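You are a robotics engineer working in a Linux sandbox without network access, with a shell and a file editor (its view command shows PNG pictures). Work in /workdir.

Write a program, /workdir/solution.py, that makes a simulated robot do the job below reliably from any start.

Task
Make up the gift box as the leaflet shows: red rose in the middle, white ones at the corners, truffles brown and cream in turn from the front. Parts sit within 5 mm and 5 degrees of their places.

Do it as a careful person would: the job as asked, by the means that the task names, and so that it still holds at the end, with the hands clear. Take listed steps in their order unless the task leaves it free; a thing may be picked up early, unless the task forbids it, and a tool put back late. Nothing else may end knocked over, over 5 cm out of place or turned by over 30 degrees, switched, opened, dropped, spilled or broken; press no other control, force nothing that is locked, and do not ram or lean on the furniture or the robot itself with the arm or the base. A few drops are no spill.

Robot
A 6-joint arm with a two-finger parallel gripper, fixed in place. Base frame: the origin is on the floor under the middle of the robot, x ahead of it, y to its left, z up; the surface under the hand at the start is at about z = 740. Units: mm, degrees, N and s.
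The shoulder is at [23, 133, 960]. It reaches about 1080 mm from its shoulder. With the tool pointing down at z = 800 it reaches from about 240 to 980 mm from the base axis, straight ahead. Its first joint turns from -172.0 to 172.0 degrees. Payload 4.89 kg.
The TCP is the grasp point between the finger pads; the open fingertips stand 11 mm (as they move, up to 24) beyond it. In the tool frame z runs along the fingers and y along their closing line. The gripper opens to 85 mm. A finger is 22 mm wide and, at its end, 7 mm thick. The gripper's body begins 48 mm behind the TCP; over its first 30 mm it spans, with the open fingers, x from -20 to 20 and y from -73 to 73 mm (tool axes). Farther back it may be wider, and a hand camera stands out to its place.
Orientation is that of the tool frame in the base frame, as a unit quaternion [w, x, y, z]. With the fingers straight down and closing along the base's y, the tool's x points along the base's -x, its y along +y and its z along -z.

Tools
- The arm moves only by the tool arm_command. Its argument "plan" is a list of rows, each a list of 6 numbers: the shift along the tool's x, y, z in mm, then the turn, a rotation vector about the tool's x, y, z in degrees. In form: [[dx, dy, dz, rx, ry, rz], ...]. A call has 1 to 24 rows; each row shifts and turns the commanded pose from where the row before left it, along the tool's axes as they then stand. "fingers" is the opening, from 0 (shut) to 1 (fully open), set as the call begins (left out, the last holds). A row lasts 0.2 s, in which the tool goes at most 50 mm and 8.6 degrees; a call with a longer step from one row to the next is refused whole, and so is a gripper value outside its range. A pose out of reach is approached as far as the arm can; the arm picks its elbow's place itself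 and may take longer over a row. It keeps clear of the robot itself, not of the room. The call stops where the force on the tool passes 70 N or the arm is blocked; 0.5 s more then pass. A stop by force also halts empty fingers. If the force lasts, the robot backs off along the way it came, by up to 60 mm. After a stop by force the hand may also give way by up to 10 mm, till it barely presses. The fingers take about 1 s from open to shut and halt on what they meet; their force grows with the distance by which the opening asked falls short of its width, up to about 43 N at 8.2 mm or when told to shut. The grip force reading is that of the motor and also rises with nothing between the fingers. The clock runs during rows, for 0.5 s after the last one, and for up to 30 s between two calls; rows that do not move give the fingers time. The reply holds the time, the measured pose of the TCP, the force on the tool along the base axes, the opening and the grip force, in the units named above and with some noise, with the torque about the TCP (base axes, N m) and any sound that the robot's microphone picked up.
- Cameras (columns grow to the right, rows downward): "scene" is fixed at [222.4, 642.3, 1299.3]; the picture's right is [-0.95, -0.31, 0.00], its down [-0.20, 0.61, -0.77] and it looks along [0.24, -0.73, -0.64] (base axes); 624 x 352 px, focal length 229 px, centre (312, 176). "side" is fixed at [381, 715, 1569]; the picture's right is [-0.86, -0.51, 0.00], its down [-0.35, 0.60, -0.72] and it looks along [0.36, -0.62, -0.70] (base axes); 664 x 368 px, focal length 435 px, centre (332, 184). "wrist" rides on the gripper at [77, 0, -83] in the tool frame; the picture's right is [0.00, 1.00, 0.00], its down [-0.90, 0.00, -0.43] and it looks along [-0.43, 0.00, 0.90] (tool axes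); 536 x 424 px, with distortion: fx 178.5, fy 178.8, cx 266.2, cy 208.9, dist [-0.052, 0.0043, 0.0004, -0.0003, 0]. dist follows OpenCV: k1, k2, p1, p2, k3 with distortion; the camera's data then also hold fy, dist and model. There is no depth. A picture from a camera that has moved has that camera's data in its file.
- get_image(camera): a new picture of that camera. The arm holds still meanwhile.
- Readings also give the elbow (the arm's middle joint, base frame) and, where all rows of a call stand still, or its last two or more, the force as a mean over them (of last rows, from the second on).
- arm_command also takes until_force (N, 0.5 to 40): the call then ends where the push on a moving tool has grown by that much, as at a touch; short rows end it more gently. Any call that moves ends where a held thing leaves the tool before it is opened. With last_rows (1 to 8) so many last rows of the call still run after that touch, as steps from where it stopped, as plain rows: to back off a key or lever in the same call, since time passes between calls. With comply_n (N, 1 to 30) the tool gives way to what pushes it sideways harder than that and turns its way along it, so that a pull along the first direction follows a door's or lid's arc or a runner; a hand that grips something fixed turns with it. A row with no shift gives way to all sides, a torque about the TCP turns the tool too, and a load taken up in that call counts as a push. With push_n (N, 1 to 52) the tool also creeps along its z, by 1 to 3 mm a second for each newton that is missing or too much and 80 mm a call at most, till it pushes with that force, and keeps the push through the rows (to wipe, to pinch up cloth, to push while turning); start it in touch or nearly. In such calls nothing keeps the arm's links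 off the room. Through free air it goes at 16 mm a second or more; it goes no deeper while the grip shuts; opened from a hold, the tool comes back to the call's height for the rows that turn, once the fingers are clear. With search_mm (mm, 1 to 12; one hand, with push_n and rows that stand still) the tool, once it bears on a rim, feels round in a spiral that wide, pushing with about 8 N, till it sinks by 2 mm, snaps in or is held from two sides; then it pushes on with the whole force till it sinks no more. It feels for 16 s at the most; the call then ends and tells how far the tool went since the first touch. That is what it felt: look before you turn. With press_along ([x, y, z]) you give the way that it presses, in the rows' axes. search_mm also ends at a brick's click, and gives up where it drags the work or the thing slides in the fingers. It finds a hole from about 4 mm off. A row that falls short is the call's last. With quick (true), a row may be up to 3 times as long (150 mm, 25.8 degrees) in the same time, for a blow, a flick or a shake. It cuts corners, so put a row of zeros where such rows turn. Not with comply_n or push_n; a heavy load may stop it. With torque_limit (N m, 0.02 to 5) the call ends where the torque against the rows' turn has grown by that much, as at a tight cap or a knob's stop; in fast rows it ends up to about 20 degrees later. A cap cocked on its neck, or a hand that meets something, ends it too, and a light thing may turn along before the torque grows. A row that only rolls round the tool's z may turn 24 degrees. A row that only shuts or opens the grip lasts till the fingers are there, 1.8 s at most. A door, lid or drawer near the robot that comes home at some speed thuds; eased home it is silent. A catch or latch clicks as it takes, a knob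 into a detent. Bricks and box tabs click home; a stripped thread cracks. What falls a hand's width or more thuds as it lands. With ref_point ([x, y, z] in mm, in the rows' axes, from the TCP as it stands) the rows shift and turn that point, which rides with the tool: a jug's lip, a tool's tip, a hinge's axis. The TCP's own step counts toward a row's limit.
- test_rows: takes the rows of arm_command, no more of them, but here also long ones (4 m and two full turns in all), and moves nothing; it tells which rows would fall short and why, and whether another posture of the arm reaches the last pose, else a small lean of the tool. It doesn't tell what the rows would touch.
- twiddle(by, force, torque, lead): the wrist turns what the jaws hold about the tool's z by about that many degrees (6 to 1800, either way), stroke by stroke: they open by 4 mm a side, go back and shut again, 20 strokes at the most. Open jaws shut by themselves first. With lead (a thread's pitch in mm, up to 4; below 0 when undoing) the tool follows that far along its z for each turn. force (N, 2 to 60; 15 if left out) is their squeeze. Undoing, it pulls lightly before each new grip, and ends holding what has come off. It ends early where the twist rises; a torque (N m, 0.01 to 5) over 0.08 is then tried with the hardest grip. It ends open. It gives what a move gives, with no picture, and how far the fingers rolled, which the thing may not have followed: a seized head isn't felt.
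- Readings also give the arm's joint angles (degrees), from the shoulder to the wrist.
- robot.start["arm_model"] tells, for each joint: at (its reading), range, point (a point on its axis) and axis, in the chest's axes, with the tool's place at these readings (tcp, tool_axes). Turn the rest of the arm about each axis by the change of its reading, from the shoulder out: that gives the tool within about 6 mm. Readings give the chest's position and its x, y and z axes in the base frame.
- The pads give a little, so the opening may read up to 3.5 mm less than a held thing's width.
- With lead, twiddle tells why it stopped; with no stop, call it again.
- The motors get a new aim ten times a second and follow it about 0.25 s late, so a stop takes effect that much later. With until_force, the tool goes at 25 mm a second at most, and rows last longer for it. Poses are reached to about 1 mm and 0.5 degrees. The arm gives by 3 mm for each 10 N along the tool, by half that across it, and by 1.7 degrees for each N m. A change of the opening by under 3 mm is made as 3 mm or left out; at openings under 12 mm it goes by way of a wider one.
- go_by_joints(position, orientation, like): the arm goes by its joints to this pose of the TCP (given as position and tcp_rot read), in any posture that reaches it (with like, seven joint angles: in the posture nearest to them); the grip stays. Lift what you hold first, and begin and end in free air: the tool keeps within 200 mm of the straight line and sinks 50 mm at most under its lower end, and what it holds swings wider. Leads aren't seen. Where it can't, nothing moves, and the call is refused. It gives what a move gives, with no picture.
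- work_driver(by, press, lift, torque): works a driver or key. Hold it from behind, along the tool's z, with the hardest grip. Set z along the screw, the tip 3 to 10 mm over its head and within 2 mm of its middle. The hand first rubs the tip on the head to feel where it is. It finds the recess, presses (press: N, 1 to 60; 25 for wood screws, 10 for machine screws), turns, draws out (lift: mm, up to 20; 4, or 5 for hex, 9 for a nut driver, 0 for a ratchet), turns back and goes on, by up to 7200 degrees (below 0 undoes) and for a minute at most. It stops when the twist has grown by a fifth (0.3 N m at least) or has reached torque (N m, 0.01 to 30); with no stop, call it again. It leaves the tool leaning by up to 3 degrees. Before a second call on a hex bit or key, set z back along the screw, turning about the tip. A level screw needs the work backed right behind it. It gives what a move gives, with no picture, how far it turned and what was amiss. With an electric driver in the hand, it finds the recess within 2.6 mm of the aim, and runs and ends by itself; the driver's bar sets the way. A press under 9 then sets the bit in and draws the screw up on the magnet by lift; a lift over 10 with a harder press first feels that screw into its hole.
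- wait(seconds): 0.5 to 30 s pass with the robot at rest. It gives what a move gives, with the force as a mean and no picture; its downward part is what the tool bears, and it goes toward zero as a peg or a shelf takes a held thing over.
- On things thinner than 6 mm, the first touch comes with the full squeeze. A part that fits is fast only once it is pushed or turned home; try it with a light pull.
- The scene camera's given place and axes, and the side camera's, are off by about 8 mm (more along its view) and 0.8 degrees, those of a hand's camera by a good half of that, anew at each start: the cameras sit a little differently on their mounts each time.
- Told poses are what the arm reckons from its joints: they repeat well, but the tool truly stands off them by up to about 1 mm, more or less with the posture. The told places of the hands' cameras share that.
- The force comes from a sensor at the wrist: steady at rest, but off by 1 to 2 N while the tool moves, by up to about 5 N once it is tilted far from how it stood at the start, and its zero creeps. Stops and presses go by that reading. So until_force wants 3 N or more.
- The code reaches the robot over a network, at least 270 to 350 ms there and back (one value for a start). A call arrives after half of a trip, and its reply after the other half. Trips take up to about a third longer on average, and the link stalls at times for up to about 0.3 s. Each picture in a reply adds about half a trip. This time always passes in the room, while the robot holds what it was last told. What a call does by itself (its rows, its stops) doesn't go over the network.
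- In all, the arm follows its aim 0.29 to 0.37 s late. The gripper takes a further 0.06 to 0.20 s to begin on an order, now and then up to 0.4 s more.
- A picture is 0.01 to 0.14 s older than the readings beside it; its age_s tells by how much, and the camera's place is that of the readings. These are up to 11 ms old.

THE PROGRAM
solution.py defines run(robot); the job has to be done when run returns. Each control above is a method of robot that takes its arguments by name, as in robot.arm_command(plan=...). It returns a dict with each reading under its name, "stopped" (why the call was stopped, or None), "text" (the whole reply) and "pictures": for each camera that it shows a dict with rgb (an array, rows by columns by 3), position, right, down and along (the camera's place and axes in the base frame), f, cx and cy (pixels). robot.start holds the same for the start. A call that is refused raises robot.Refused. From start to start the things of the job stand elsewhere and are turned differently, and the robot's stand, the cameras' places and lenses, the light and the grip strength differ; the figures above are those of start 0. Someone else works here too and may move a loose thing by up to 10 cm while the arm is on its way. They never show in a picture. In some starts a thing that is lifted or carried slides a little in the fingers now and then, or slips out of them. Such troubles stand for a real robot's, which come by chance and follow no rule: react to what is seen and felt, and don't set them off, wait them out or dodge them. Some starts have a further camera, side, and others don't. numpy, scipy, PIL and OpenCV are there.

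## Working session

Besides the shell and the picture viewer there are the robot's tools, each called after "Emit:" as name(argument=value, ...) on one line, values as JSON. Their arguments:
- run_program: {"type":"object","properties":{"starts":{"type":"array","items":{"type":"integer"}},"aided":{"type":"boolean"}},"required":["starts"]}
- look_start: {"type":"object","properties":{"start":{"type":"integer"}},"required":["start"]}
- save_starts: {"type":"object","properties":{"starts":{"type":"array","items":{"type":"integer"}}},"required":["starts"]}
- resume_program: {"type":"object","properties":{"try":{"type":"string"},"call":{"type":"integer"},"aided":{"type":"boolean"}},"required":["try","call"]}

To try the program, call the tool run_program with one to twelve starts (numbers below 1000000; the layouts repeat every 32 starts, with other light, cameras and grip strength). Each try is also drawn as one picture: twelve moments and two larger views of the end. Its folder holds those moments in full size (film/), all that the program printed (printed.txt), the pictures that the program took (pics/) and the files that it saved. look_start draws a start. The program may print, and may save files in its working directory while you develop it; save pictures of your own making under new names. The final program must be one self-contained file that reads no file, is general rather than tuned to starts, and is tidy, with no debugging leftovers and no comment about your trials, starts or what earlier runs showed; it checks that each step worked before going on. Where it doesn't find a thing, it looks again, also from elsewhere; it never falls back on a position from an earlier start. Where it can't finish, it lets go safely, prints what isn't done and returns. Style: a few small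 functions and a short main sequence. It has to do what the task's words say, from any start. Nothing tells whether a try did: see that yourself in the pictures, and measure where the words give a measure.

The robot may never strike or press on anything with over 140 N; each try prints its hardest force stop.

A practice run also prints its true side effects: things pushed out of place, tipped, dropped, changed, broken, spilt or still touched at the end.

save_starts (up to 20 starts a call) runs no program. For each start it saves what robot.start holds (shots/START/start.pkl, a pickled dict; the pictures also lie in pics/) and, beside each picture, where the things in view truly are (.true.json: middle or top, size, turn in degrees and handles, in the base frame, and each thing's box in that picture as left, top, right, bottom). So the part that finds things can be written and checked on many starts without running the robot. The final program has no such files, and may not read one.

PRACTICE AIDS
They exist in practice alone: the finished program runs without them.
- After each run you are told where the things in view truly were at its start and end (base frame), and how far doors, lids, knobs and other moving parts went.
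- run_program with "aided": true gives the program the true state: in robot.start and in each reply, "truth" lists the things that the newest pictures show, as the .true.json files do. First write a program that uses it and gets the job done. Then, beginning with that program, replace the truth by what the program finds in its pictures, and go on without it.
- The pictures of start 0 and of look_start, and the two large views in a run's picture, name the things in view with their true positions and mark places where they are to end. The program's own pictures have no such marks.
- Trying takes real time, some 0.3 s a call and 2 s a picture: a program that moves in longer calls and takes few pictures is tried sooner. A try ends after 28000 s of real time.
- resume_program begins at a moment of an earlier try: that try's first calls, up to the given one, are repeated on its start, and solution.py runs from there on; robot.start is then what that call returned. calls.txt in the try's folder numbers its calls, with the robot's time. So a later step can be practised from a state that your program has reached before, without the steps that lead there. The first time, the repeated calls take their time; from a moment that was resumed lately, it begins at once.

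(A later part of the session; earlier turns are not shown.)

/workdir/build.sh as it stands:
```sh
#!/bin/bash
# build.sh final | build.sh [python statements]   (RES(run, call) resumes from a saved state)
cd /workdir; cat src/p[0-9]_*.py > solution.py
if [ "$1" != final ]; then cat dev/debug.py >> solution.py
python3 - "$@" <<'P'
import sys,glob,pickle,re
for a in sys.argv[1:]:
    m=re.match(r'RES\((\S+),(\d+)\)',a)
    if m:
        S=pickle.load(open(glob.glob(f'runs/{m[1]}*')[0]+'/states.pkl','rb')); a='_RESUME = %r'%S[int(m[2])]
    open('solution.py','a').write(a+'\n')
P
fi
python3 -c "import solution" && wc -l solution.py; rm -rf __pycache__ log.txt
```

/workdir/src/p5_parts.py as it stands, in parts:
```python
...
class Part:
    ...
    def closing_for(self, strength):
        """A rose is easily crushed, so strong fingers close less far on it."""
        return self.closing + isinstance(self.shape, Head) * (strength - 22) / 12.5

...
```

```bash
cd /workdir && ./build.sh "RES(050_start271,138)" "_LAST=5"; sed -n 90,125p runs/050_start271/log.txt | cut -c1-170
```

```text
1444 solution.py
[138 328s] INSTALL foam bar
[140 332s]     search green [[(962.1 -196.5 740.0 y-3.7) 0.93] [(1018.4 -200.0 740.0 y-3.5) 0.39] [(906.3 -193.0 740.0 y-3.7) 0.37]]
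[142 333s]     search green [[(962.1 -196.8 740.0 y-3.6) 0.97] [(1018.0 -200.4 740.0 y-3.7) 0.44] [(905.9 -193.1 740.0 y-3.7) 0.40]]
[142 333s]   plan_grip foam bar green(962.1 -196.8 740.0 y-3.6)1.00 -> [None None] 
[142 333s] PULL foam bar (962.1 -196.8 740.0 y-3.6)
[143 336s]    grip 0.0 -> 0.0 f25.0 F[0.3, -0.6, -0.7]
[143 336s]    lean goal (930.7 -189.9 885.0 y-45.2 t30.0) tw -161
[147 350s]    STOP stopped in row 13: the force on the tool changed by as much   [969.4, -197.3, 809.6] [-0.3, -0.2, -0.3] [0.02, -0.13, 0.03] 0.0
[151 357s]     search green [[(907.3 -184.0 740.0 y-4.1) 0.95] [(850.9 -180.0 740.0 y-4.0) 0.62] [(962.7 -187.9 740.0 y-4.1) 0.41]]
[153 360s]     search green [[(907.2 -183.8 740.0 y-4.0) 0.90] [(851.2 -179.9 740.0 y-3.9) 0.38] [(963.4 -187.8 740.0 y-4.1) 0.33]]
[153 360s]   plan_grip foam bar green(907.2 -183.8 740.0 y-4.0)1.00 -> [(907.2 -183.8 788.5 y-4.0) (907.2 -183.8 740.0 y176.0)] 
[154 362s]    grip 62.0 -> 61.9 f0.0 F[0.3, 0.5, -0.3]
[157 373s]     fit green by (0.1 -0.3 0.0 y-0.1) 0.90
[158 376s]    STOP stopped in row 8: the force on the tool changed by as much a  [907.3, -182.0, 817.1] [0.2, -0.2, -0.2] [0.02, 0.03, 0.01] 61.9
[158 376s]   enter (907.1 -183.6 788.5 y-4.1) 17 -> 28.89 
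[159 377s]    grip 62.0 -> 61.9 f0.0 F[0.4, -0.3, -0.5]
[160 379s] PRINT foam bar: the grip missed the foam bar
[162 381s]     search green [[(907.3 -183.5 740.0 y-4.2) 0.93] [(962.5 -187.3 740.0 y-4.1) 0.47] [(851.5 -179.4 740.0 y-4.0) 0.37]]
[162 381s]   plan_grip foam bar green(907.3 -183.5 740.0 y-4.2)1.00 -> [(907.3 -183.5 788.5 y-4.2) (907.3 -183.5 740.0 y175.8)] 
[163 383s]    grip 62.0 -> 61.9 f0.1 F[0.4, -0.1, -0.5]
[165 385s]     fit green by (0.5 0.0 0.0 y0.2) 0.91
[166 388s]    STOP stopped in row 8: the force on the tool changed by as much a  [906.8, -182.7, 812.1] [0.5, 0.1, 0.6] [-0.01, 0.04, 0.0] 61.9
[170 393s]    STOP stopped in row 3: the force on the tool changed by as much a  [906.2, -183.0, 812.1] [1.3, -0.5, 1.3] [0.06, 0.07, -0.01] 61.9
[170 393s]   enter (906.8 -183.5 788.5 y-4.0) 17 -> 23.90 
[171 395s]    grip 62.0 -> 61.9 f0.1 F[-0.8, -1.2, 1.8]
[172 396s] PRINT foam bar: the grip missed the foam bar
[174 398s]     search green [[(907.3 -183.6 740.0 y-4.2) 0.99] [(963.0 -187.5 740.0 y-4.1) 0.53] [(851.2 -179.6 740.0 y-4.0) 0.40]]
[174 398s]   plan_grip foam bar green(907.3 -183.6 740.0 y-4.2)1.00 -> [(907.3 -183.6 788.5 y-4.2) (907.3 -183.6 740.0 y175.8)] 
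[175 400s]    grip 62.0 -> 61.9 f0.0 F[0.2, 0.3, -0.5]
[177 403s]     fit green by (0.3 0.1 0.0 y0.2) 0.93
[178 406s]    STOP stopped in row 8: the force on the tool changed by as much a  [907.2, -182.7, 812.3] [0.5, -0.1, 0.3] [0.0, 0.04, 0.01] 61.9
[178 406s]   enter (907.0 -183.7 788.5 y-4.0) 17 -> 24.11 
[179 407s]    grip 62.0 -> 61.9 f0.1 F[0.2, 0.0, -0.1]
[180 408s] PRINT foam bar: the grip missed the foam bar
[182 411s]     search green [[(907.1 -183.5 740.0 y-4.1) 0.92] [(962.8 -187.5 740.0 y-4.1) 0.48] [(934.5 -185.4 740.0 y-4.0) 0.31]]
[182 411s]   plan_grip foam bar green(907.1 -183.5 740.0 y-4.1)1.00 -> [(907.1 -183.5 788.5 y-4.1) (907.1 -183.5 740.0 y175.9)] 
```

Emit:
resume_program(try="050_start271", call=160)

```text
start 271: the program ran to its end; ended at 456 s after 33 calls; force stops 0; side effects: none; picture: runs/052_start271/film.png
truly, at the start (base frame, mm): wooden gift box middle [851.0, -13.0, 770.0], turned -87.0 degrees; plywood divider middle [677.0, 13.0, 771.0], turned 13.0 degrees; plastic liner middle [691.0, -285.0, 758.0], turned -98.0 degrees; foam bar middle [903.0, -200.0, 762.0], turned -2.0 degrees; foam bar middle [904.0, -283.0, 762.0], turned -4.0 degrees; foam bar middle [942.0, -503.0, 762.0], turned 91.0 degrees; short rose middle [834.0, 383.0, 795.0], turned -102.0 degrees; short rose middle [908.0, 369.0, 795.0], turned -62.0 degrees; short rose middle [729.0, 251.0, 795.0], turned -22.0 degrees; short rose middle [802.0, 237.0, 795.0], turned 18.0 degrees; short rose middle [878.0, 218.0, 795.0], turned 58.0 degrees; short rose middle [757.0, 399.0, 795.0], turned 98.0 degrees; short rose middle [890.0, 294.0, 795.0], turned 138.0 degrees; short rose middle [743.0, 324.0, 795.0], turned 178.0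 degrees; short rose middle [817.0, 308.0, 795.0], turned -142.0 degrees; truffle insert middle [739.0, -495.0, 765.0], turned -154.0 degrees
truly, at the end (base frame, mm): wooden gift box middle [851.0, -13.0, 770.0], turned -87.0 degrees; plywood divider middle [854.0, -70.0, 773.0], turned 93.0 degrees; plastic liner middle [847.0, 24.0, 766.0], turned -87.0 degrees; foam bar middle [849.0, 24.0, 774.0], turned 94.0 degrees; foam bar middle [794.0, 21.0, 774.0], turned 93.0 degrees; foam bar middle [904.0, 27.0, 774.0], turned 93.0 degrees; short rose middle [834.0, 383.0, 795.0], turned -102.0 degrees; short rose middle [908.0, 369.0, 795.0], turned -62.0 degrees; short rose middle [729.0, 251.0, 795.0], turned -22.0 degrees; short rose middle [802.0, 237.0, 795.0], turned 18.0 degrees; short rose middle [878.0, 218.0, 795.0], turned 58.0 degrees; short rose middle [757.0, 399.0, 795.0], turned 98.0 degrees; short rose middle [890.0, 294.0, 795.0], turned 138.0 degrees; short rose middle [743.0, 324.0, 795.0], turned 178.0 degrees; short rose middle [817.0, 308.0, 795.0], turned -142.0 degrees; truffle insert middle [739.0, -495.0, 765.0], turned -154.0 degrees
[32] Stopped, because dev stop. Not done:;
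```

```bash
cd /workdir && cut -c1-170 runs/052_start271/log.txt | head -40; grep -n -A60 "INSTALL card" runs/050_start245/log.txt | cut -c1-150 | head -120
```

```text
[0 0s] INSTALL foam bar
[2 381s]     search green [[(907.3 -184.0 740.0 y-4.2) 0.97] [(963.4 -188.0 740.0 y-4.2) 0.49] [(851.5 -180.1 740.0 y-3.8) 0.47]]
[4 383s]     search green [[(907.1 -183.4 740.0 y-4.1) 0.83] [(963.2 -187.5 740.0 y-4.0) 0.49] [(851.0 -179.5 740.0 y-4.1) 0.42]]
[4 383s]   plan_grip foam bar green(907.1 -183.4 740.0 y-4.1)1.00 -> [(907.1 -183.4 788.5 y-4.1) (907.1 -183.4 740.0 y175.9)] 
[4 383s] PULL foam bar (907.1 -183.4 740.0 y-4.1) 35 110
[5 386s]    grip 0.0 -> 0.0 f28.1 F[0.2, 0.0, -0.7]
[5 386s]    lean goal (875.7 -176.6 885.0 y-45.1 t30.0) tw -162
[9 402s]    STOP stopped in row 13: the force on the tool changed by as much   [914.6, -184.8, 809.7] [-0.3, -0.1, 0.2] [0.02, -0.09, 0.01] 0.0
[13 408s]     search green [[(900.7 -191.0 740.0 y-6.2) 0.94] [(845.0 -185.0 740.0 y-6.1) 0.39] [(956.6 -197.1 740.0 y-6.3) 0.37]]
[13 408s]   plan_grip foam bar green(900.7 -191.0 740.0 y-6.2)1.00 -> [(900.7 -191.0 788.5 y-6.2) (900.7 -191.0 740.0 y173.8)] 
[14 410s]    grip 62.0 -> 61.9 f0.0 F[0.5, 0.2, -0.9]
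[17 421s]     fit green by (0.5 -0.4 0.0 y-0.2) 0.89
[22 432s]   enter (900.3 -190.6 788.5 y-6.4) 17 -> 0.27 
[23 434s]    grip 44.0 -> 47.2 f17.8 F[0.0, -0.1, 2.9]
[24 437s] PUT foam bar
[26 441s]     fit white by (-0.3 0.2 0.0 y0.1) 0.94
[29 450s]    grip 57.2 -> 58.0 f0.0 F[0.4, 0.4, -0.6]
[30 451s] INSPECT foam bar
[32 454s]     fit white by (0.2 -0.3 0.0 y-0.0) 0.91
[32 454s]     fit green by (1.0 -0.1 0.7 y-0.3 t1.7) 1.00
[32 454s]     fit green by (1.6 -0.2 0.0 y-0.3) 0.92
[32 454s]   see_built v foam bar [4. 4. 0. 0. 0. 4.] -> True (-36.7 -0.2 12.0 y-0.3)
[32 454s] PRINT Stopped, because dev stop. Not done: insert, brown truffle, cream truffle, brown truffle, cream truffle, card, red rose, white rose, white rose, white ros
[33 456s] END real 34 s
186:[261 612s] INSTALL card
187-[263 616s]     search pale [[(498.2 -184.1 746.5 y-48.5) 1.00]]
188-[263 616s]   plan_grip card pale(498.2 -184.1 746.5 y-48.5)1.00 -> [(498.2 -184.1 810.8 y-138.5) (498.2 -184.1 746.5 y-48.5)] 
189-[264 618s]    grip 20.0 -> 19.6 f0.1 F[-0.8, -0.1, -0.4]
190-[266 622s]     search pale [[(493.8 -191.2 746.5 y-49.2) 0.99]]
191-[266 622s]     fit pale by (0.0 0.0 0.0 y0.0) 1.00
192-[268 630s]   enter (498.2 -184.1 810.8 y-138.5) 20 -> 0.02 
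193-[269 632s]    grip 0.0 -> 1.6 f33.5 F[-1.2, 0.1, -0.3]
194-[270 633s] PUT card
195-[272 636s]     fit white by (-0.2 0.3 0.0 y-0.1) 0.99
196-[272 636s]     fit gold by (0.6 0.0 0.0 y-0.2) 0.73
197-[272 636s]   see_built v insert -> True (96.0 -0.2 8.0 y-0.4)
198-[275 648s]   enter (626.5 -425.7 848.3 y-136.0) 14 -> 2.63 
199-[276 650s]    grip 13.6 -> 14.0 f0.1 F[-0.9, -0.3, -0.5]
200-[277 652s] INSPECT card
201-[279 654s]     fit white by (0.7 -0.1 0.0 y0.1) 0.92
202-[279 654s]     fit gold by (-0.1 -0.1 0.0 y-0.2) 0.69
203-[279 654s]   see_built v insert [4. 4. 0. 0. 0. 4.] -> True (95.9 -0.4 8.0 y-0.6)
204-[279 654s]     fit pale by (-0.9 -0.0 -1.3 y0.0 t2.2) 1.00
205-[281 656s]     fit white by (-0.1 0.1 0.0 y-0.0) 0.90
206-[281 656s]     fit gold by (-0.1 -0.3 0.0 y0.5) 0.71
207-[281 656s]   see_built v insert [4. 4. 0. 0. 0. 4.] -> True (95.8 -0.7 8.0 y-0.1)
208-[281 656s]     fit pale by (-0.9 0.0 -1.1 y-0.2 t2.2) 1.00
209-[281 656s] STRAIGHTEN card
210-[282 658s]    grip 20.0 -> 20.0 f0.1 F[-0.8, -0.8, -0.6]
211-[288 671s]   enter (626.4 -425.3 850.3 y-135.7) 20 -> 0.04 
212-[289 673s]    grip 0.0 -> 1.6 f33.5 F[-0.6, -0.2, -0.1]
213-[292 678s]    grip 13.6 -> 14.0 f0.0 F[-1.1, 0.3, -0.6]
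214-[293 680s] INSPECT card
215-[295 682s]     fit white by (-0.2 0.1 0.0 y0.0) 0.88
216-[295 682s]     fit gold by (0.1 0.2 0.0 y-0.4) 0.68
217-[295 682s]   see_built v insert [4. 4. 0. 0. 0. 4.] -> True (95.9 -0.5 8.0 y-0.4)
218-[295 682s]     fit pale by (1.0 0.0 1.6 y0.1 t2.4) 1.00
219-[297 684s]     fit white by (0.4 -0.3 0.0 y-0.1) 0.95
220-[297 684s]     fit gold by (-0.2 0.4 0.0 y0.4) 0.73
221-[297 684s]   see_built v insert [4. 4. 0. 0. 0. 4.] -> True (95.7 -0.1 8.0 y-0.1)
222-[297 684s]     fit pale by (1.1 -0.0 1.4 y-0.1 t2.6) 1.00
223-[297 684s] STRAIGHTEN card
224-[298 686s]    grip 20.0 -> 20.0 f0.1 F[-0.9, 0.4, -0.3]
225-[304 699s]   enter (626.5 -425.6 850.3 y-135.8) 20 -> -1.46 
226-[305 701s]    grip 0.0 -> 1.6 f33.9 F[0.0, -0.2, -0.3]
227-[308 706s]    grip 13.6 -> 14.0 f0.0 F[0.0, 0.4, -0.3]
228-[309 708s] INSPECT card
229-[311 710s]     fit white by (-0.1 -0.1 0.0 y0.1) 0.94
230-[311 710s]     fit gold by (0.2 -0.5 0.0 y-0.2) 0.70
231-[311 710s]   see_built v insert [4. 4. 0. 0. 0. 4.] -> True (95.9 -0.6 8.0 y-0.3)
232-[311 710s]     fit pale by (-1.5 0.0 -2.1 y-0.1 t3.6) 1.00
233-[313 712s]     fit white by (-0.2 0.2 0.0 y-0.0) 0.98
234-[313 712s]     fit gold by (0.0 -0.2 0.0 y-0.1) 0.72
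235-[313 712s]   see_built v insert [4. 4. 0. 0. 0. 4.] -> True (95.9 -0.8 8.0 y-0.4)
236-[313 712s]     fit pale by (-1.5 0.0 -1.7 y-0.0 t3.7) 1.00
237-[313 712s] STRAIGHTEN card
238-[314 714s]    grip 20.0 -> 20.0 f0.0 F[-0.4, -0.2, -0.2]
239-[318 725s]   enter (626.0 -425.4 850.3 y-136.0) 20 -> 0.24 
240-[319 727s]    grip 0.0 -> 1.6 f34.0 F[-0.6, 0.1, -0.7]
241-[321 730s]    STOP stopped in row 5: the force on the tool changed by as much a  [626.3, -427.6, 850.4] [-0.9, 0.4, -0.3] [-0.08, -0.14, -0.01] 1.
242-[322 732s]    grip 13.6 -> 14.0 f0.1 F[-1.0, 0.3, -0.6]
243-[323 734s] INSPECT card
244-[325 736s]     fit white by (0.4 -0.0 0.0 y0.0) 0.90
245-[325 736s]     fit gold by (-0.2 0.2 0.0 y0.0) 0.70
246-[325 736s]   see_built v insert [4. 4. 0. 0. 0. 4.] -> True (95.7 -0.6 8.0 y-0.3)
```

```bash
cd /workdir && cat src/p2_vision.py
```

```text
# ---------------------------------------------------------------- vision

# Ranges of mean log brightness, log(red / green) and log(green / blue), with the box's paint balanced to PAINT.
PAINT = np.array([220, 220, 212])
COLOURS = {
    'white': ((4.75, -.11, -.10), (9, .11, .19)),
    'pale': ((4.5, -.11, -.10), (9, .16, .32)),
    'black': ((0, -.22, -.18), (4.65, .10, .16)),
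    'green': ((3.2, -.80, .10), (5.0, -.25, .60)),
    'gold': ((3.8, -.02, .30), (9, .22, 1.5)),
    'wood': ((4.5, .00, .17), (9, .27, .62)),
    'brown': ((2.8, .10, .00), (4.85, .80, .55)),
    'pink': ((4.2, .20, -.60), (9, .95, .02)),
    'red': ((3.0, .95, -.80), (9, 3.0, .50)),
}

# How far a fit may readily shift and turn a thing, along and about its own axes.
LYING = np.array([4, 4, 0, 0, 0, 4.])
FREE = np.array([4, 4, 6, 0, 0, 4.])
LOOSE = np.array([4, 4, 6, 6, 6, 4.])
KNOWN = np.array([.7, .7, 0, 0, 0, .4])


def tones(rgb):
    log = np.log(np.maximum(rgb, 0) + 4)
    return np.stack([log.mean(-1), log[..., 0] - log[..., 1], log[..., 1] - log[..., 2]], -1)


def coloured(rgb, name):
    low, high = COLOURS[name]
    tone = tones(rgb)
    return ((tone > low) & (tone < high)).all(-1)


def blur(image, sigma):
    return cv2.GaussianBlur(np.float32(image), (0, 0), sigma)


def fingertip(gap):
    """How far the fingertips stand beyond the TCP."""
    return np.interp(gap, [0, 25, 40, 55, 70, 85], [24.3, 24.1, 22.8, 20.2, 16.6, 11.1])


def solve(errors, weights, guess, scale):
    """Least squares that discounts errors over scale and keeps unknowns that nothing fixes near zero."""
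    error, eye = errors(guess), np.eye(len(guess))
    slope = np.array([errors(guess + 1e-3 * axis) - error for axis in eye]).T / 1e-3
    step = np.zeros(len(guess))
    for _ in range(8):
        weighted = slope.T * weights / (1 + ((error + slope @ step) / scale) ** 2)
        step = -np.linalg.solve(weighted @ slope + eye, weighted @ error + guess)
    return guess + step


class View:
    """One picture of the wrist camera, with the hand's pose and opening."""

    def __init__(self, picture, tool, gap, mount, gains):
        self.rgb = blur(picture['rgb'] * gains, .6)
        self.covered = np.zeros(self.rgb.shape[:2], np.uint8)
        axes = rot(rotvec(np.array([picture[k] for k in ('right', 'down', 'along')]).T))
        self.told = frame(picture['position'], axes)
        self.pose, self.tool, self.gap = self.told @ mount, tool, gap
        self.focal = np.array([picture['f'], picture['fy']])
        self.middle = np.array([picture['cx'], picture['cy']])
        self.dist = picture['dist']

    def project(self, points):
        local = carry(inv(self.pose), points)
        xy = np.clip(local[..., :2] / np.maximum(local[..., 2:], 1), -3, 3)
        k1, k2, p1, p2, k3 = self.dist
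        r2 = (xy ** 2).sum(-1, keepdims=True)
        scale = 1 + r2 * (k1 + r2 * (k2 + r2 * k3)) + 2 * (p1 * xy[..., 1:] + p2 * xy[..., :1])
        return (xy * scale + r2 * [p2, p1]) * self.focal + self.middle

    def pixels(self, uv):
        rows = uv.reshape(len(uv), -1, 2).astype(np.float32)
        rgb = cv2.remap(self.rgb, rows, None, cv2.INTER_CUBIC, borderMode=cv2.BORDER_REPLICATE)
        return rgb.reshape(*uv.shape[:-1], 3)

    def cover(self, points):
        """Marks what lies behind a body with these corners as unseen."""
        hull = cv2.convexHull(self.project(points).astype(np.int32))
        cv2.polylines(cv2.fillConvexPoly(self.covered, hull, 1), [hull], True, 1, 5)

    def sees(self, points):
        """Which points lie in the picture, neither covered nor behind the gripper."""
        uv = self.project(points)
        within = np.clip(uv, 3, np.array(self.covered.shape[::-1]) - 4)
        clear = (uv == within).all(-1) & (self.covered[within[..., 1].astype(int), within[..., 0].astype(int)] == 0)
        eye = at(inv(self.tool) @ self.pose)
        ray = carry(inv(self.tool), points) - eye
        share = (12 - eye[0]) / np.minimum(ray[..., 0], -1e-3)
        y, z = eye[1] + share * ray[..., 1], eye[2] + share * ray[..., 2]
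        between = (abs(y) * 1.3 < self.gap / 2 - 1) & (z > -25)
        return clear & ((z > fingertip(self.gap) + 3) | between | (share > 1))

    def top_view(self, plane, radius, grain):
        """The picture laid onto a square of a plane: colours, which are seen, and their places in the plane."""
        steps = np.arange(-round(radius / grain), round(radius / grain) + 1) * grain
        places = np.dstack(np.meshgrid(steps, steps, 0))
        points = carry(plane, places)
        return self.pixels(self.project(points)), self.sees(points), places


class Trace:
    """The picture's edges next to those of a shape. A wall that faces the camera ends at its foot."""

    def __init__(self, view, shape, pose, window):
        facing = ((at(inv(pose) @ view.pose) - shape.points) * shape.normals).sum(1) > 0
        self.view, self.points = view, shape.points - np.outer(shape.walls * facing, UP)
        self.seen = view.sees(carry(pose, self.points))
        uv = view.project(carry(pose, self.points))
        along = view.project(carry(pose, self.points + .5 * np.cross(UP, shape.normals))) - uv
        along /= norm(along, axis=1, keepdims=True) + 1e-9
        outward = view.project(carry(pose, self.points + .5 * shape.normals)) - uv
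        self.across = along[:, ::-1] * [1, -1]
        self.across *= np.sign((outward * self.across).sum(1, keepdims=True))
        steps = np.arange(-window - 1, window + 1.01, .25)
        line = uv[:, None] + steps[:, None] * self.across[:, None]
        profile = sum(view.pixels(line + k * along[:, None]) for k in (-.8, 0, .8)) @ shape.channel / 3
        fall, steps = profile[:, :-6] - profile[:, 6:], steps[3:-3]
        best = (fall * (1 - .3 * (steps / window) ** 2))[:, 1:-1].argmax(1) + 1
        a, b, c = (fall[np.arange(len(fall)), best + k] for k in (-1, 0, 1))
        offset = steps[best] + .25 * np.clip((c - a) / np.maximum(4 * b - 2 * a - 2 * c, 1e-6), -2, 2)
        self.uv = uv + offset[:, None] * self.across
        self.strength = np.clip(b / 5 - .4, 0, 1) * self.seen

    def misfit(self, pose):
        return ((self.view.project(carry(pose, self.points)) - self.uv) * self.across).sum(1)


@dataclass(eq=False)
class Shape:
    """A thing's edges, with its origin under its middle. `channel` is higher on it than beside it."""
    edges: list
    top: float
    channel: tuple
    colour: str
    period: int = 180       # the turn after which it looks the same
    inset: float = 4        # how far inside the edges its colour is checked, unless `spots` are given
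    spots: list = None
    grain: float = 3        # mm to a cell of the search
    twins: tuple = ()       # poses that look almost the same

    def __post_init__(self):
        edges = np.array(self.edges)
        self.points, self.normals, self.walls = edges[:, :3], edges[:, 3:6], edges[:, 6]
        self.weights = edges[:, 7] / edges[:, 7].sum()
        self.patches = np.array(self.spots or self.points - self.inset * self.normals)[:, :3]
        self.radius = norm(self.points[:, :2], axis=1).max()

    def corners(self, pose):
        """Points whose hull holds the thing."""
        return carry(pose, [*self.points, *(self.points - np.outer(self.walls, UP)), np.zeros(3)])

    def tinted(self, view, pose):
        """The share of its patches in sight that have its colour."""
        patches = carry(pose, self.patches)
        right = coloured(view.pixels(view.project(patches)), self.colour)[view.sees(patches)]
        return right.sum() / max(len(right), 1)

    def fit(self, view, pose, slack=LYING, windows=(4, 2.5, 1.5), least=.45):
        """Lays the edges on the picture. Gives the pose and its support: the share of edges that bear it out."""
        free, change = np.diag(slack)[slack > 0], np.zeros((slack > 0).sum())
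        for window in windows:
            trace = Trace(view, self, pose @ nudge(change @ free), window)
            change = solve(lambda q: trace.misfit(pose @ nudge(q @ free)), trace.strength, change, window / 3)
        pose = pose @ nudge(change @ free)
        agrees = trace.strength * (abs(trace.misfit(pose)) < 1)
        by_side = self.weights @ agrees / max(self.weights @ trace.seen, least)
        by_length = agrees.sum() / max(trace.seen.sum(), .67 * least * len(agrees))
        return pose, min(by_side, by_length) * min(1, 1.5 * self.tinted(view, pose))

    def search(self, view, base, radius, spread=None, slack=LYING, count=4):
        """Fitted poses and their support, the best first, around a pose and turned from it by up to spread."""
        grain, half = self.grain, int(self.radius / self.grain) + 2
        rgb, seen, places = view.top_view(base @ flat(z=self.top), radius + half * grain, grain)
        slope = -np.dstack(np.gradient(blur(rgb @ self.channel, .7))[::-1])
        slope *= (seen / (norm(slope, axis=2) + 2))[..., None]
        tint = np.float32(coloured(rgb, self.colour) & seen)
        weights = np.sqrt(self.weights)[:, None] / np.sqrt(self.weights).sum()

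        def match(image, points, values):
            kernel = np.zeros((2 * half + 1, 2 * half + 1, values.shape[1]), np.float32)
            np.add.at(kernel, tuple((points / grain + half).round().astype(int).T[::-1]), values)
            return cv2.matchTemplate(image, kernel, cv2.TM_CCORR)

        spread = self.period / 2 if spread is None else min(spread, self.period / 2)
        steps = int(spread * self.radius / grain / 90 + .5)
        yaws = np.arange(-steps, steps + 1) * spread / max(steps, 1)
        scores = np.array([match(slope, self.points @ turn, self.normals @ turn * weights)
                           * match(tint, self.patches @ turn, np.array([[1 / len(self.patches)]]))
                           for turn in (rot(UP * yaw)[:2].T for yaw in yaws)])
        best, found = scores.max(0), []
        rows, columns = np.nonzero((best == ndimage.maximum_filter(best, 5)) & (best > .04))
        for i in np.argsort(-best[rows, columns])[:count]:
            yaw = yaws[scores[:, rows[i], columns[i]].argmax()]
            pose, support = self.fit(view, base @ flat(*places[rows[i] + half, columns[i] + half], yaw), slack)
            found += [(pose, support)] + [self.fit(view, pose @ twin, slack) for twin in self.twins]
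        return sorted(found, key=lambda f: -f[1])


class Head(Shape):
    """A rose, found as a blob of its colour. Its x runs along the head's longer side."""

    def fit(self, view, pose, *_, **__):
        return pose, self.tinted(view, pose)

    def search(self, view, base, radius, *_, **__):
        rgb, seen, places = view.top_view(base @ flat(z=self.top), radius + 36, self.grain)
        mask = ndimage.binary_closing(coloured(rgb, self.colour), iterations=2)
        mask = ndimage.binary_opening(ndimage.binary_fill_holes(mask), iterations=2) & seen
        density = blur(mask, 11 / self.grain) - blur(mask, 24 / self.grain)
        found = []
        for spot in places[(density == ndimage.maximum_filter(density, 15)) & (density > .2)]:
            for _ in range(4):
                distance = norm(places - spot, axis=2)
                head = places[mask & (distance < 30)]
                spot = head.mean(0)
            spread, axes = np.linalg.eigh(np.cov(head[:, :2].T))
            short, long = 4 * np.sqrt(spread)
            around = (mask | ~seen)[(distance > 31) & (distance < 35)].mean()
            if 29 < short < 50 and 38 < long < 62 and norm(spot) < radius:
                found.append((base @ flat(*spot, heading(axes[:, 1])), 1 - 2 * around))
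        return sorted(found, key=lambda f: -f[1])


class Strip(Shape):
    """An upright card, found from above as a thin white line. Its y runs along the line."""

    def fit(self, view, pose, *_, **__):
        return pose, len(self.search(view, pose, 14))

    def search(self, view, base, radius, *_, **__):
        rgb, seen, places = view.top_view(base @ flat(z=self.top), radius + 40, self.grain)
        whiteness = tones(rgb) @ [1, -1, -2]
        ridge = whiteness - ndimage.grey_opening(whiteness, size=round(15 / self.grain))
        peak = np.maximum(ndimage.maximum_filter(ridge, round(25 / self.grain)), .7)
        labels = ndimage.label((ridge > peak / 2) & coloured(rgb, self.colour) & seen, np.ones((3, 3)))[0]
        found = []
        for label in np.nonzero(np.bincount(labels.ravel())[1:] * self.grain ** 2 > 50)[0] + 1:
            line = places[labels == label]
            spread, axes = np.linalg.eigh(np.cov(line[:, :2].T))
            along, across = (line[:, :2] @ axes[:, ::-1]).T
            middle = axes @ [across.mean(), (along.min() + along.max()) / 2]
            if spread[0] < 12 and 49 < np.ptp(along) < 75 and norm(middle) < radius:
                found.append((base @ flat(*middle, 0, wrap(heading(axes[:, 0]), 180)), 1 - norm(middle) / 1000))
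        return sorted(found, key=lambda f: -f[1])


def edge(middle, normal, length, wall=0):
    """Probes along a straight edge: point, outward normal, height of the wall below, weight."""
    count = max(int(length / 7), 3)
    return [[*(middle + t * np.cross(UP, normal)), *normal, wall, 1 / count]
            for t in np.linspace(-length / 2, length / 2, count)]


def rectangle(width, depth, z, wall=0, way=1, corner=3, sides=(X, -X, Y, -Y)):
    """The edges of a block's top, or with way -1 of an opening."""
    size = np.array([width, depth, 0])
    return [probe for n in sides for probe in
            edge(n * size / 2 + UP * z, n * way, max(size.sum() - abs(n) @ size - 2 * corner, .5), wall)]


def circle(diameter, z, way=1, centre=(0, 0), count=12, wall=0):
    normals = [unit(360 * i / count) for i in range(count)]
    return [[*(n * diameter / 2 + [*centre, z]), *n * way, wall, .7 / count] for n in normals]


def stem_end(views, plane):
    """Where a held rose's stem, the one line that is green in all views, ends in a plane of the hand; or None."""
    tops = [view.top_view(view.tool @ plane, 40, .5) for view in views]
    green, places = np.min([rgb @ [-.56, 1, -.46] for rgb, _, _ in tops], axis=0), tops[0][2]
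    ridge = ndimage.uniform_filter1d(green - ndimage.grey_opening(green, size=(41, 1)), 7, axis=0)
    xs, ys = places[0, :, 0], places[:, 0, 1]
    lines = np.array([tip + (tip - head) * xs / 60 for tip in np.arange(-26, 26.1, .5) for head in range(-12, 13)])
    free = (xs > -12) & (xs < 24)
    along = ridge[np.searchsorted(ys[:-1], lines - .25), range(len(xs))] * free
    sums = np.cumsum(along - .35 * along.max() * free, axis=1)
    line, end = np.unravel_index(sums.argmax(), sums.shape)
    return carry(plane, [xs[end - 4], lines[line, end - 4], 0]) if sums.max() > 45 else None


def calibrate(views, shape, poses):
    """The camera's offset on its mount and a thing's pose, from views of it and its rough pose in each."""
    start, guess = flat(*at(poses[0])[:2], TABLE, yaw_of(poses[0])), np.zeros(10)

    def unpack(q):
        mount = nudge(q[:6] * [8, 8, 8, .8, .8, .8])
        for view in views:
            view.pose = view.told @ mount
        return mount, start @ flat(10 * q[6], 10 * q[7], 0, 2 * q[8]), q[9]

    def errors(q):
        _, pose, bloom = unpack(q)
        return np.concatenate([t.misfit(pose) + bloom for t in traces])

    for scale in (8, 2, .7, .4):
        traces = [Trace(view, shape, pose, 3) for view, pose in zip(views, poses)]
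        guess = solve(errors, np.concatenate([t.strength for t in traces]), guess, scale)
        mount, pose, _ = unpack(guess)
        poses = [pose] * len(views)
    return mount, pose
```

```bash
cd /workdir && sed -n 246,330p runs/050_start245/log.txt | grep -E "pale|STRAIGHT|INSTALL|PRINT|STOP" | cut -c1-150; for r in runs/049_* runs/050_*; do echo -n "$r: "; grep -c STRAIGHTEN $r/log.txt; done; for r in runs/049_* runs/050_*; do echo -n "$r: "; awk '/INSPECT card/{f=1} /INSTALL red/{f=0} f&&/fit pale/{printf "%s %s %s | ", $6,$8,$10}' $r/log.txt; echo; done
```

```text
[325 736s]     fit pale by (1.4 0.0 2.1 y0.0 t3.1) 1.00
[327 738s]     fit pale by (1.5 0.0 1.9 y0.0 t3.3) 1.00
[327 738s] STRAIGHTEN card
[335 756s]    STOP stopped in row 5: the force on the tool changed by as much a  [625.7, -428.1, 850.4] [-0.4, -0.5, 0.2] [0.07, -0.05, 0.01] 1.6
[339 762s]     fit pale by (-1.0 -0.0 -1.5 y0.1 t2.5) 1.00
[341 764s]     fit pale by (-1.1 0.0 -1.2 y-0.2 t2.6) 1.00
[341 764s] STRAIGHTEN card
[355 790s]     fit pale by (-0.8 0.0 -1.2 y-0.0 t1.9) 1.00
[357 792s]     fit pale by (-0.9 0.0 -1.0 y-0.2 t2.1) 1.00
[357 792s] STRAIGHTEN card
[366 811s]    STOP stopped in row 5: the force on the tool changed by as much a  [625.4, -427.6, 849.5] [-0.4, -0.5, -1.4] [0.06, -0.04, 0.01] 1.6
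[370 817s]     fit pale by (-0.1 0.0 -0.2 y-0.1) 1.00
[370 817s]     fit pale by (-0.4 0.0 0.0 y-0.1) 1.00
[370 817s] INSTALL red rose
[381 844s]    STOP stopped in row 1: the held thing left the tool; the commande  [854.8, -230.9, 832.8] [-0.8, -0.1, -0.1] [0.02, -0.11, 0.02] 30.1
[394 871s]    STOP stopped in row 21: the force on the tool changed by as much   [663.7, -277.2, 839.1] [-0.2, 0.0, 0.1] [-0.05, -0.1, 0.01] 28.1
[398 876s] INSTALL white rose
[422 921s]    STOP stopped in row 22: the force on the tool changed by as much   [742.9, -280.9, 839.3] [0.0, -0.7, 0.6] [0.1, -0.01, 0.02] 33.7
runs/049_start206: 0
runs/049_start208: 2
runs/049_start209: 0
runs/049_start210: 0
runs/049_start211: 0
runs/049_start212: 0
runs/049_start214: 0
runs/049_start215: 0
runs/049_start216: 0
runs/049_start217: 0
runs/049_start223: 0
runs/050_start206: 0
runs/050_start210: 1
runs/050_start229: 1
runs/050_start245: 6
runs/050_start250: 0
runs/050_start251: 0
runs/050_start254: 0
runs/050_start258: 1
runs/050_start264: 0
runs/050_start265: 0
runs/050_start271: 0
runs/050_start284: 1
runs/049_start206: (-1.2 -1.2 t3.0) | (-0.3 -0.2 t0.7) | (-1.1 0.0 1.00 | 
runs/049_start208: (1.4 1.5 t3.1) | (1.5 1.2 t3.4) | (0.9 1.0 t2.1) | (1.0 0.9 t2.4) | (-0.3 -0.3 t0.6) | (-1.0 0.0 1.00 | 
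runs/049_start209: (0.1 0.1 t0.7) | (0.3 0.0 1.00 | 
runs/049_start210: 
runs/049_start211: (-0.1 -0.1 1.00 | (-0.3 0.0 1.00 | 
runs/049_start212: (-0.6 -0.6 t1.5) | (-2.5 0.0 1.00 | 
runs/049_start214: (0.2 0.3 t0.6) | (0.9 0.0 1.00 | 
runs/049_start215: (0.2 0.3 t0.6) | (0.9 0.0 1.00 | 
runs/049_start216: (0.4 0.4 t1.0) | (1.6 0.0 1.00 | 
runs/049_start217: (0.3 0.3 t0.6) | (1.0 0.0 1.00 | 
runs/049_start223: (0.1 0.1 t0.3) | (0.5 0.0 1.00 | 
runs/050_start206: (0.1 0.2 t0.5) | (0.5 0.0 1.00 | 
runs/050_start210: (1.0 1.4 t2.2) | (1.0 1.2 t2.3) | (0.0 0.0 1.00 | (0.1 0.0 1.00 | 
runs/050_start229: (1.1 1.8 t2.5) | (1.3 1.6 t2.8) | (-0.5 -0.8 t1.2) | (-2.3 0.0 1.00 | 
runs/050_start245: (-0.9 -1.3 t2.2) | (-0.9 -1.1 t2.2) | (1.0 1.6 t2.4) | (1.1 1.4 t2.6) | (-1.5 -2.1 t3.6) | (-1.5 -1.7 t3.7) | (1.4 2.1 t3.1) | (1.5 1.9 t3.3) | (-1.0 -1.5 t2.5) | (-1.1 -1.2 t2.6) | (-0.8 -1.2 t1.9) | (-0.9 -1.0 t2.1) | (-0.1 -0.2 1.00 | (-0.4 0.0 1.00 | 
runs/050_start250: (0.6 0.9 t1.4) | (2.7 0.0 1.00 | 
runs/050_start251: (-0.0 -0.1 t0.3) | (-0.2 0.0 1.00 | 
runs/050_start254: (0.1 0.2 t0.4) | (0.5 0.0 1.00 | 
runs/050_start258: (-1.3 -1.9 t3.0) | (-1.3 -1.6 t3.2) | (-0.2 -0.3 t0.5) | (-0.8 0.0 1.00 | 
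runs/050_start264: (0.1 0.2 1.00 | (0.5 0.0 1.00 | 
runs/050_start265: (0.4 0.6 t1.0) | (1.8 0.0 1.00 | 
runs/050_start271: 
runs/050_start284: (0.9 1.5 t2.1) | (1.0 1.3 t2.3) | (0.1 0.1 t0.3) | (0.4 0.0 1.00 | 
```

```bash
cd /workdir && sed -i 's/(strength - 22) \/ 12.5/(strength - 23) \/ 12.5/' src/p5_parts.py && ./build.sh && cat tmp/c10.py
```

```text
1442 solution.py
import re,glob,collections,numpy as np
H=collections.defaultdict(list)
for f in sorted(glob.glob('runs/0[345]*/log.txt')):
    part=None; L=open(f).read(); m=re.search(r'grip 0.0 -> [56].\d f(\S+)',L)
    if not m: continue
    S=float(m[1])
    for m in re.finditer(r'plan_grip (\w+ \w+) \w+\(\S+ \S+ \S+ y(\S+)\).*?enter [^\n]* -> (\S+) \n(?:[^\n]*STOP[^\n]*\n)?\S+ \S+ +grip (\S+) -> (\S+) f(\S+)',L,re.S):
        c,y,l,a,g,F=m.groups()
        if float(F)>3 and float(a)>10 and f[5:8] not in('038','039'): H[c.replace('brown','').replace('cream','')].append((S,float(F),float(g),float(a)))
for k,v in H.items():
    if len(v)<20: continue
    S,F,g,a=np.array(v).T; print(k,len(v),'S',np.percentile(S,[0,25,50,75,100]),'F',np.percentile(F,[0,10,50,90,100]).round(1))
    A=np.c_[np.ones(len(S)),F/S,F]; c=np.linalg.lstsq(A,a,rcond=None)[0]
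    print('   span',np.median((g-a)/(F/S)).round(2),'gap vs F',np.polyfit(F,g,1).round(3))
    W=a+F*(.08+8.2/S); print('   W',np.percentile(W,[0,2,10,50,90,98,100]).round(1),'W vs S',np.polyfit(S,W,1).round(3))
    for lo,hi in((0,20),(20,26),(26,32),(32,50)):
        s=(S>lo)&(S<=hi)
        if s.any(): print('     S',lo,hi,s.sum(),'F',np.percentile(F[s],[0,50,100]).round(1),'W',np.percentile(W[s],[0,50,100]).round(1))
```

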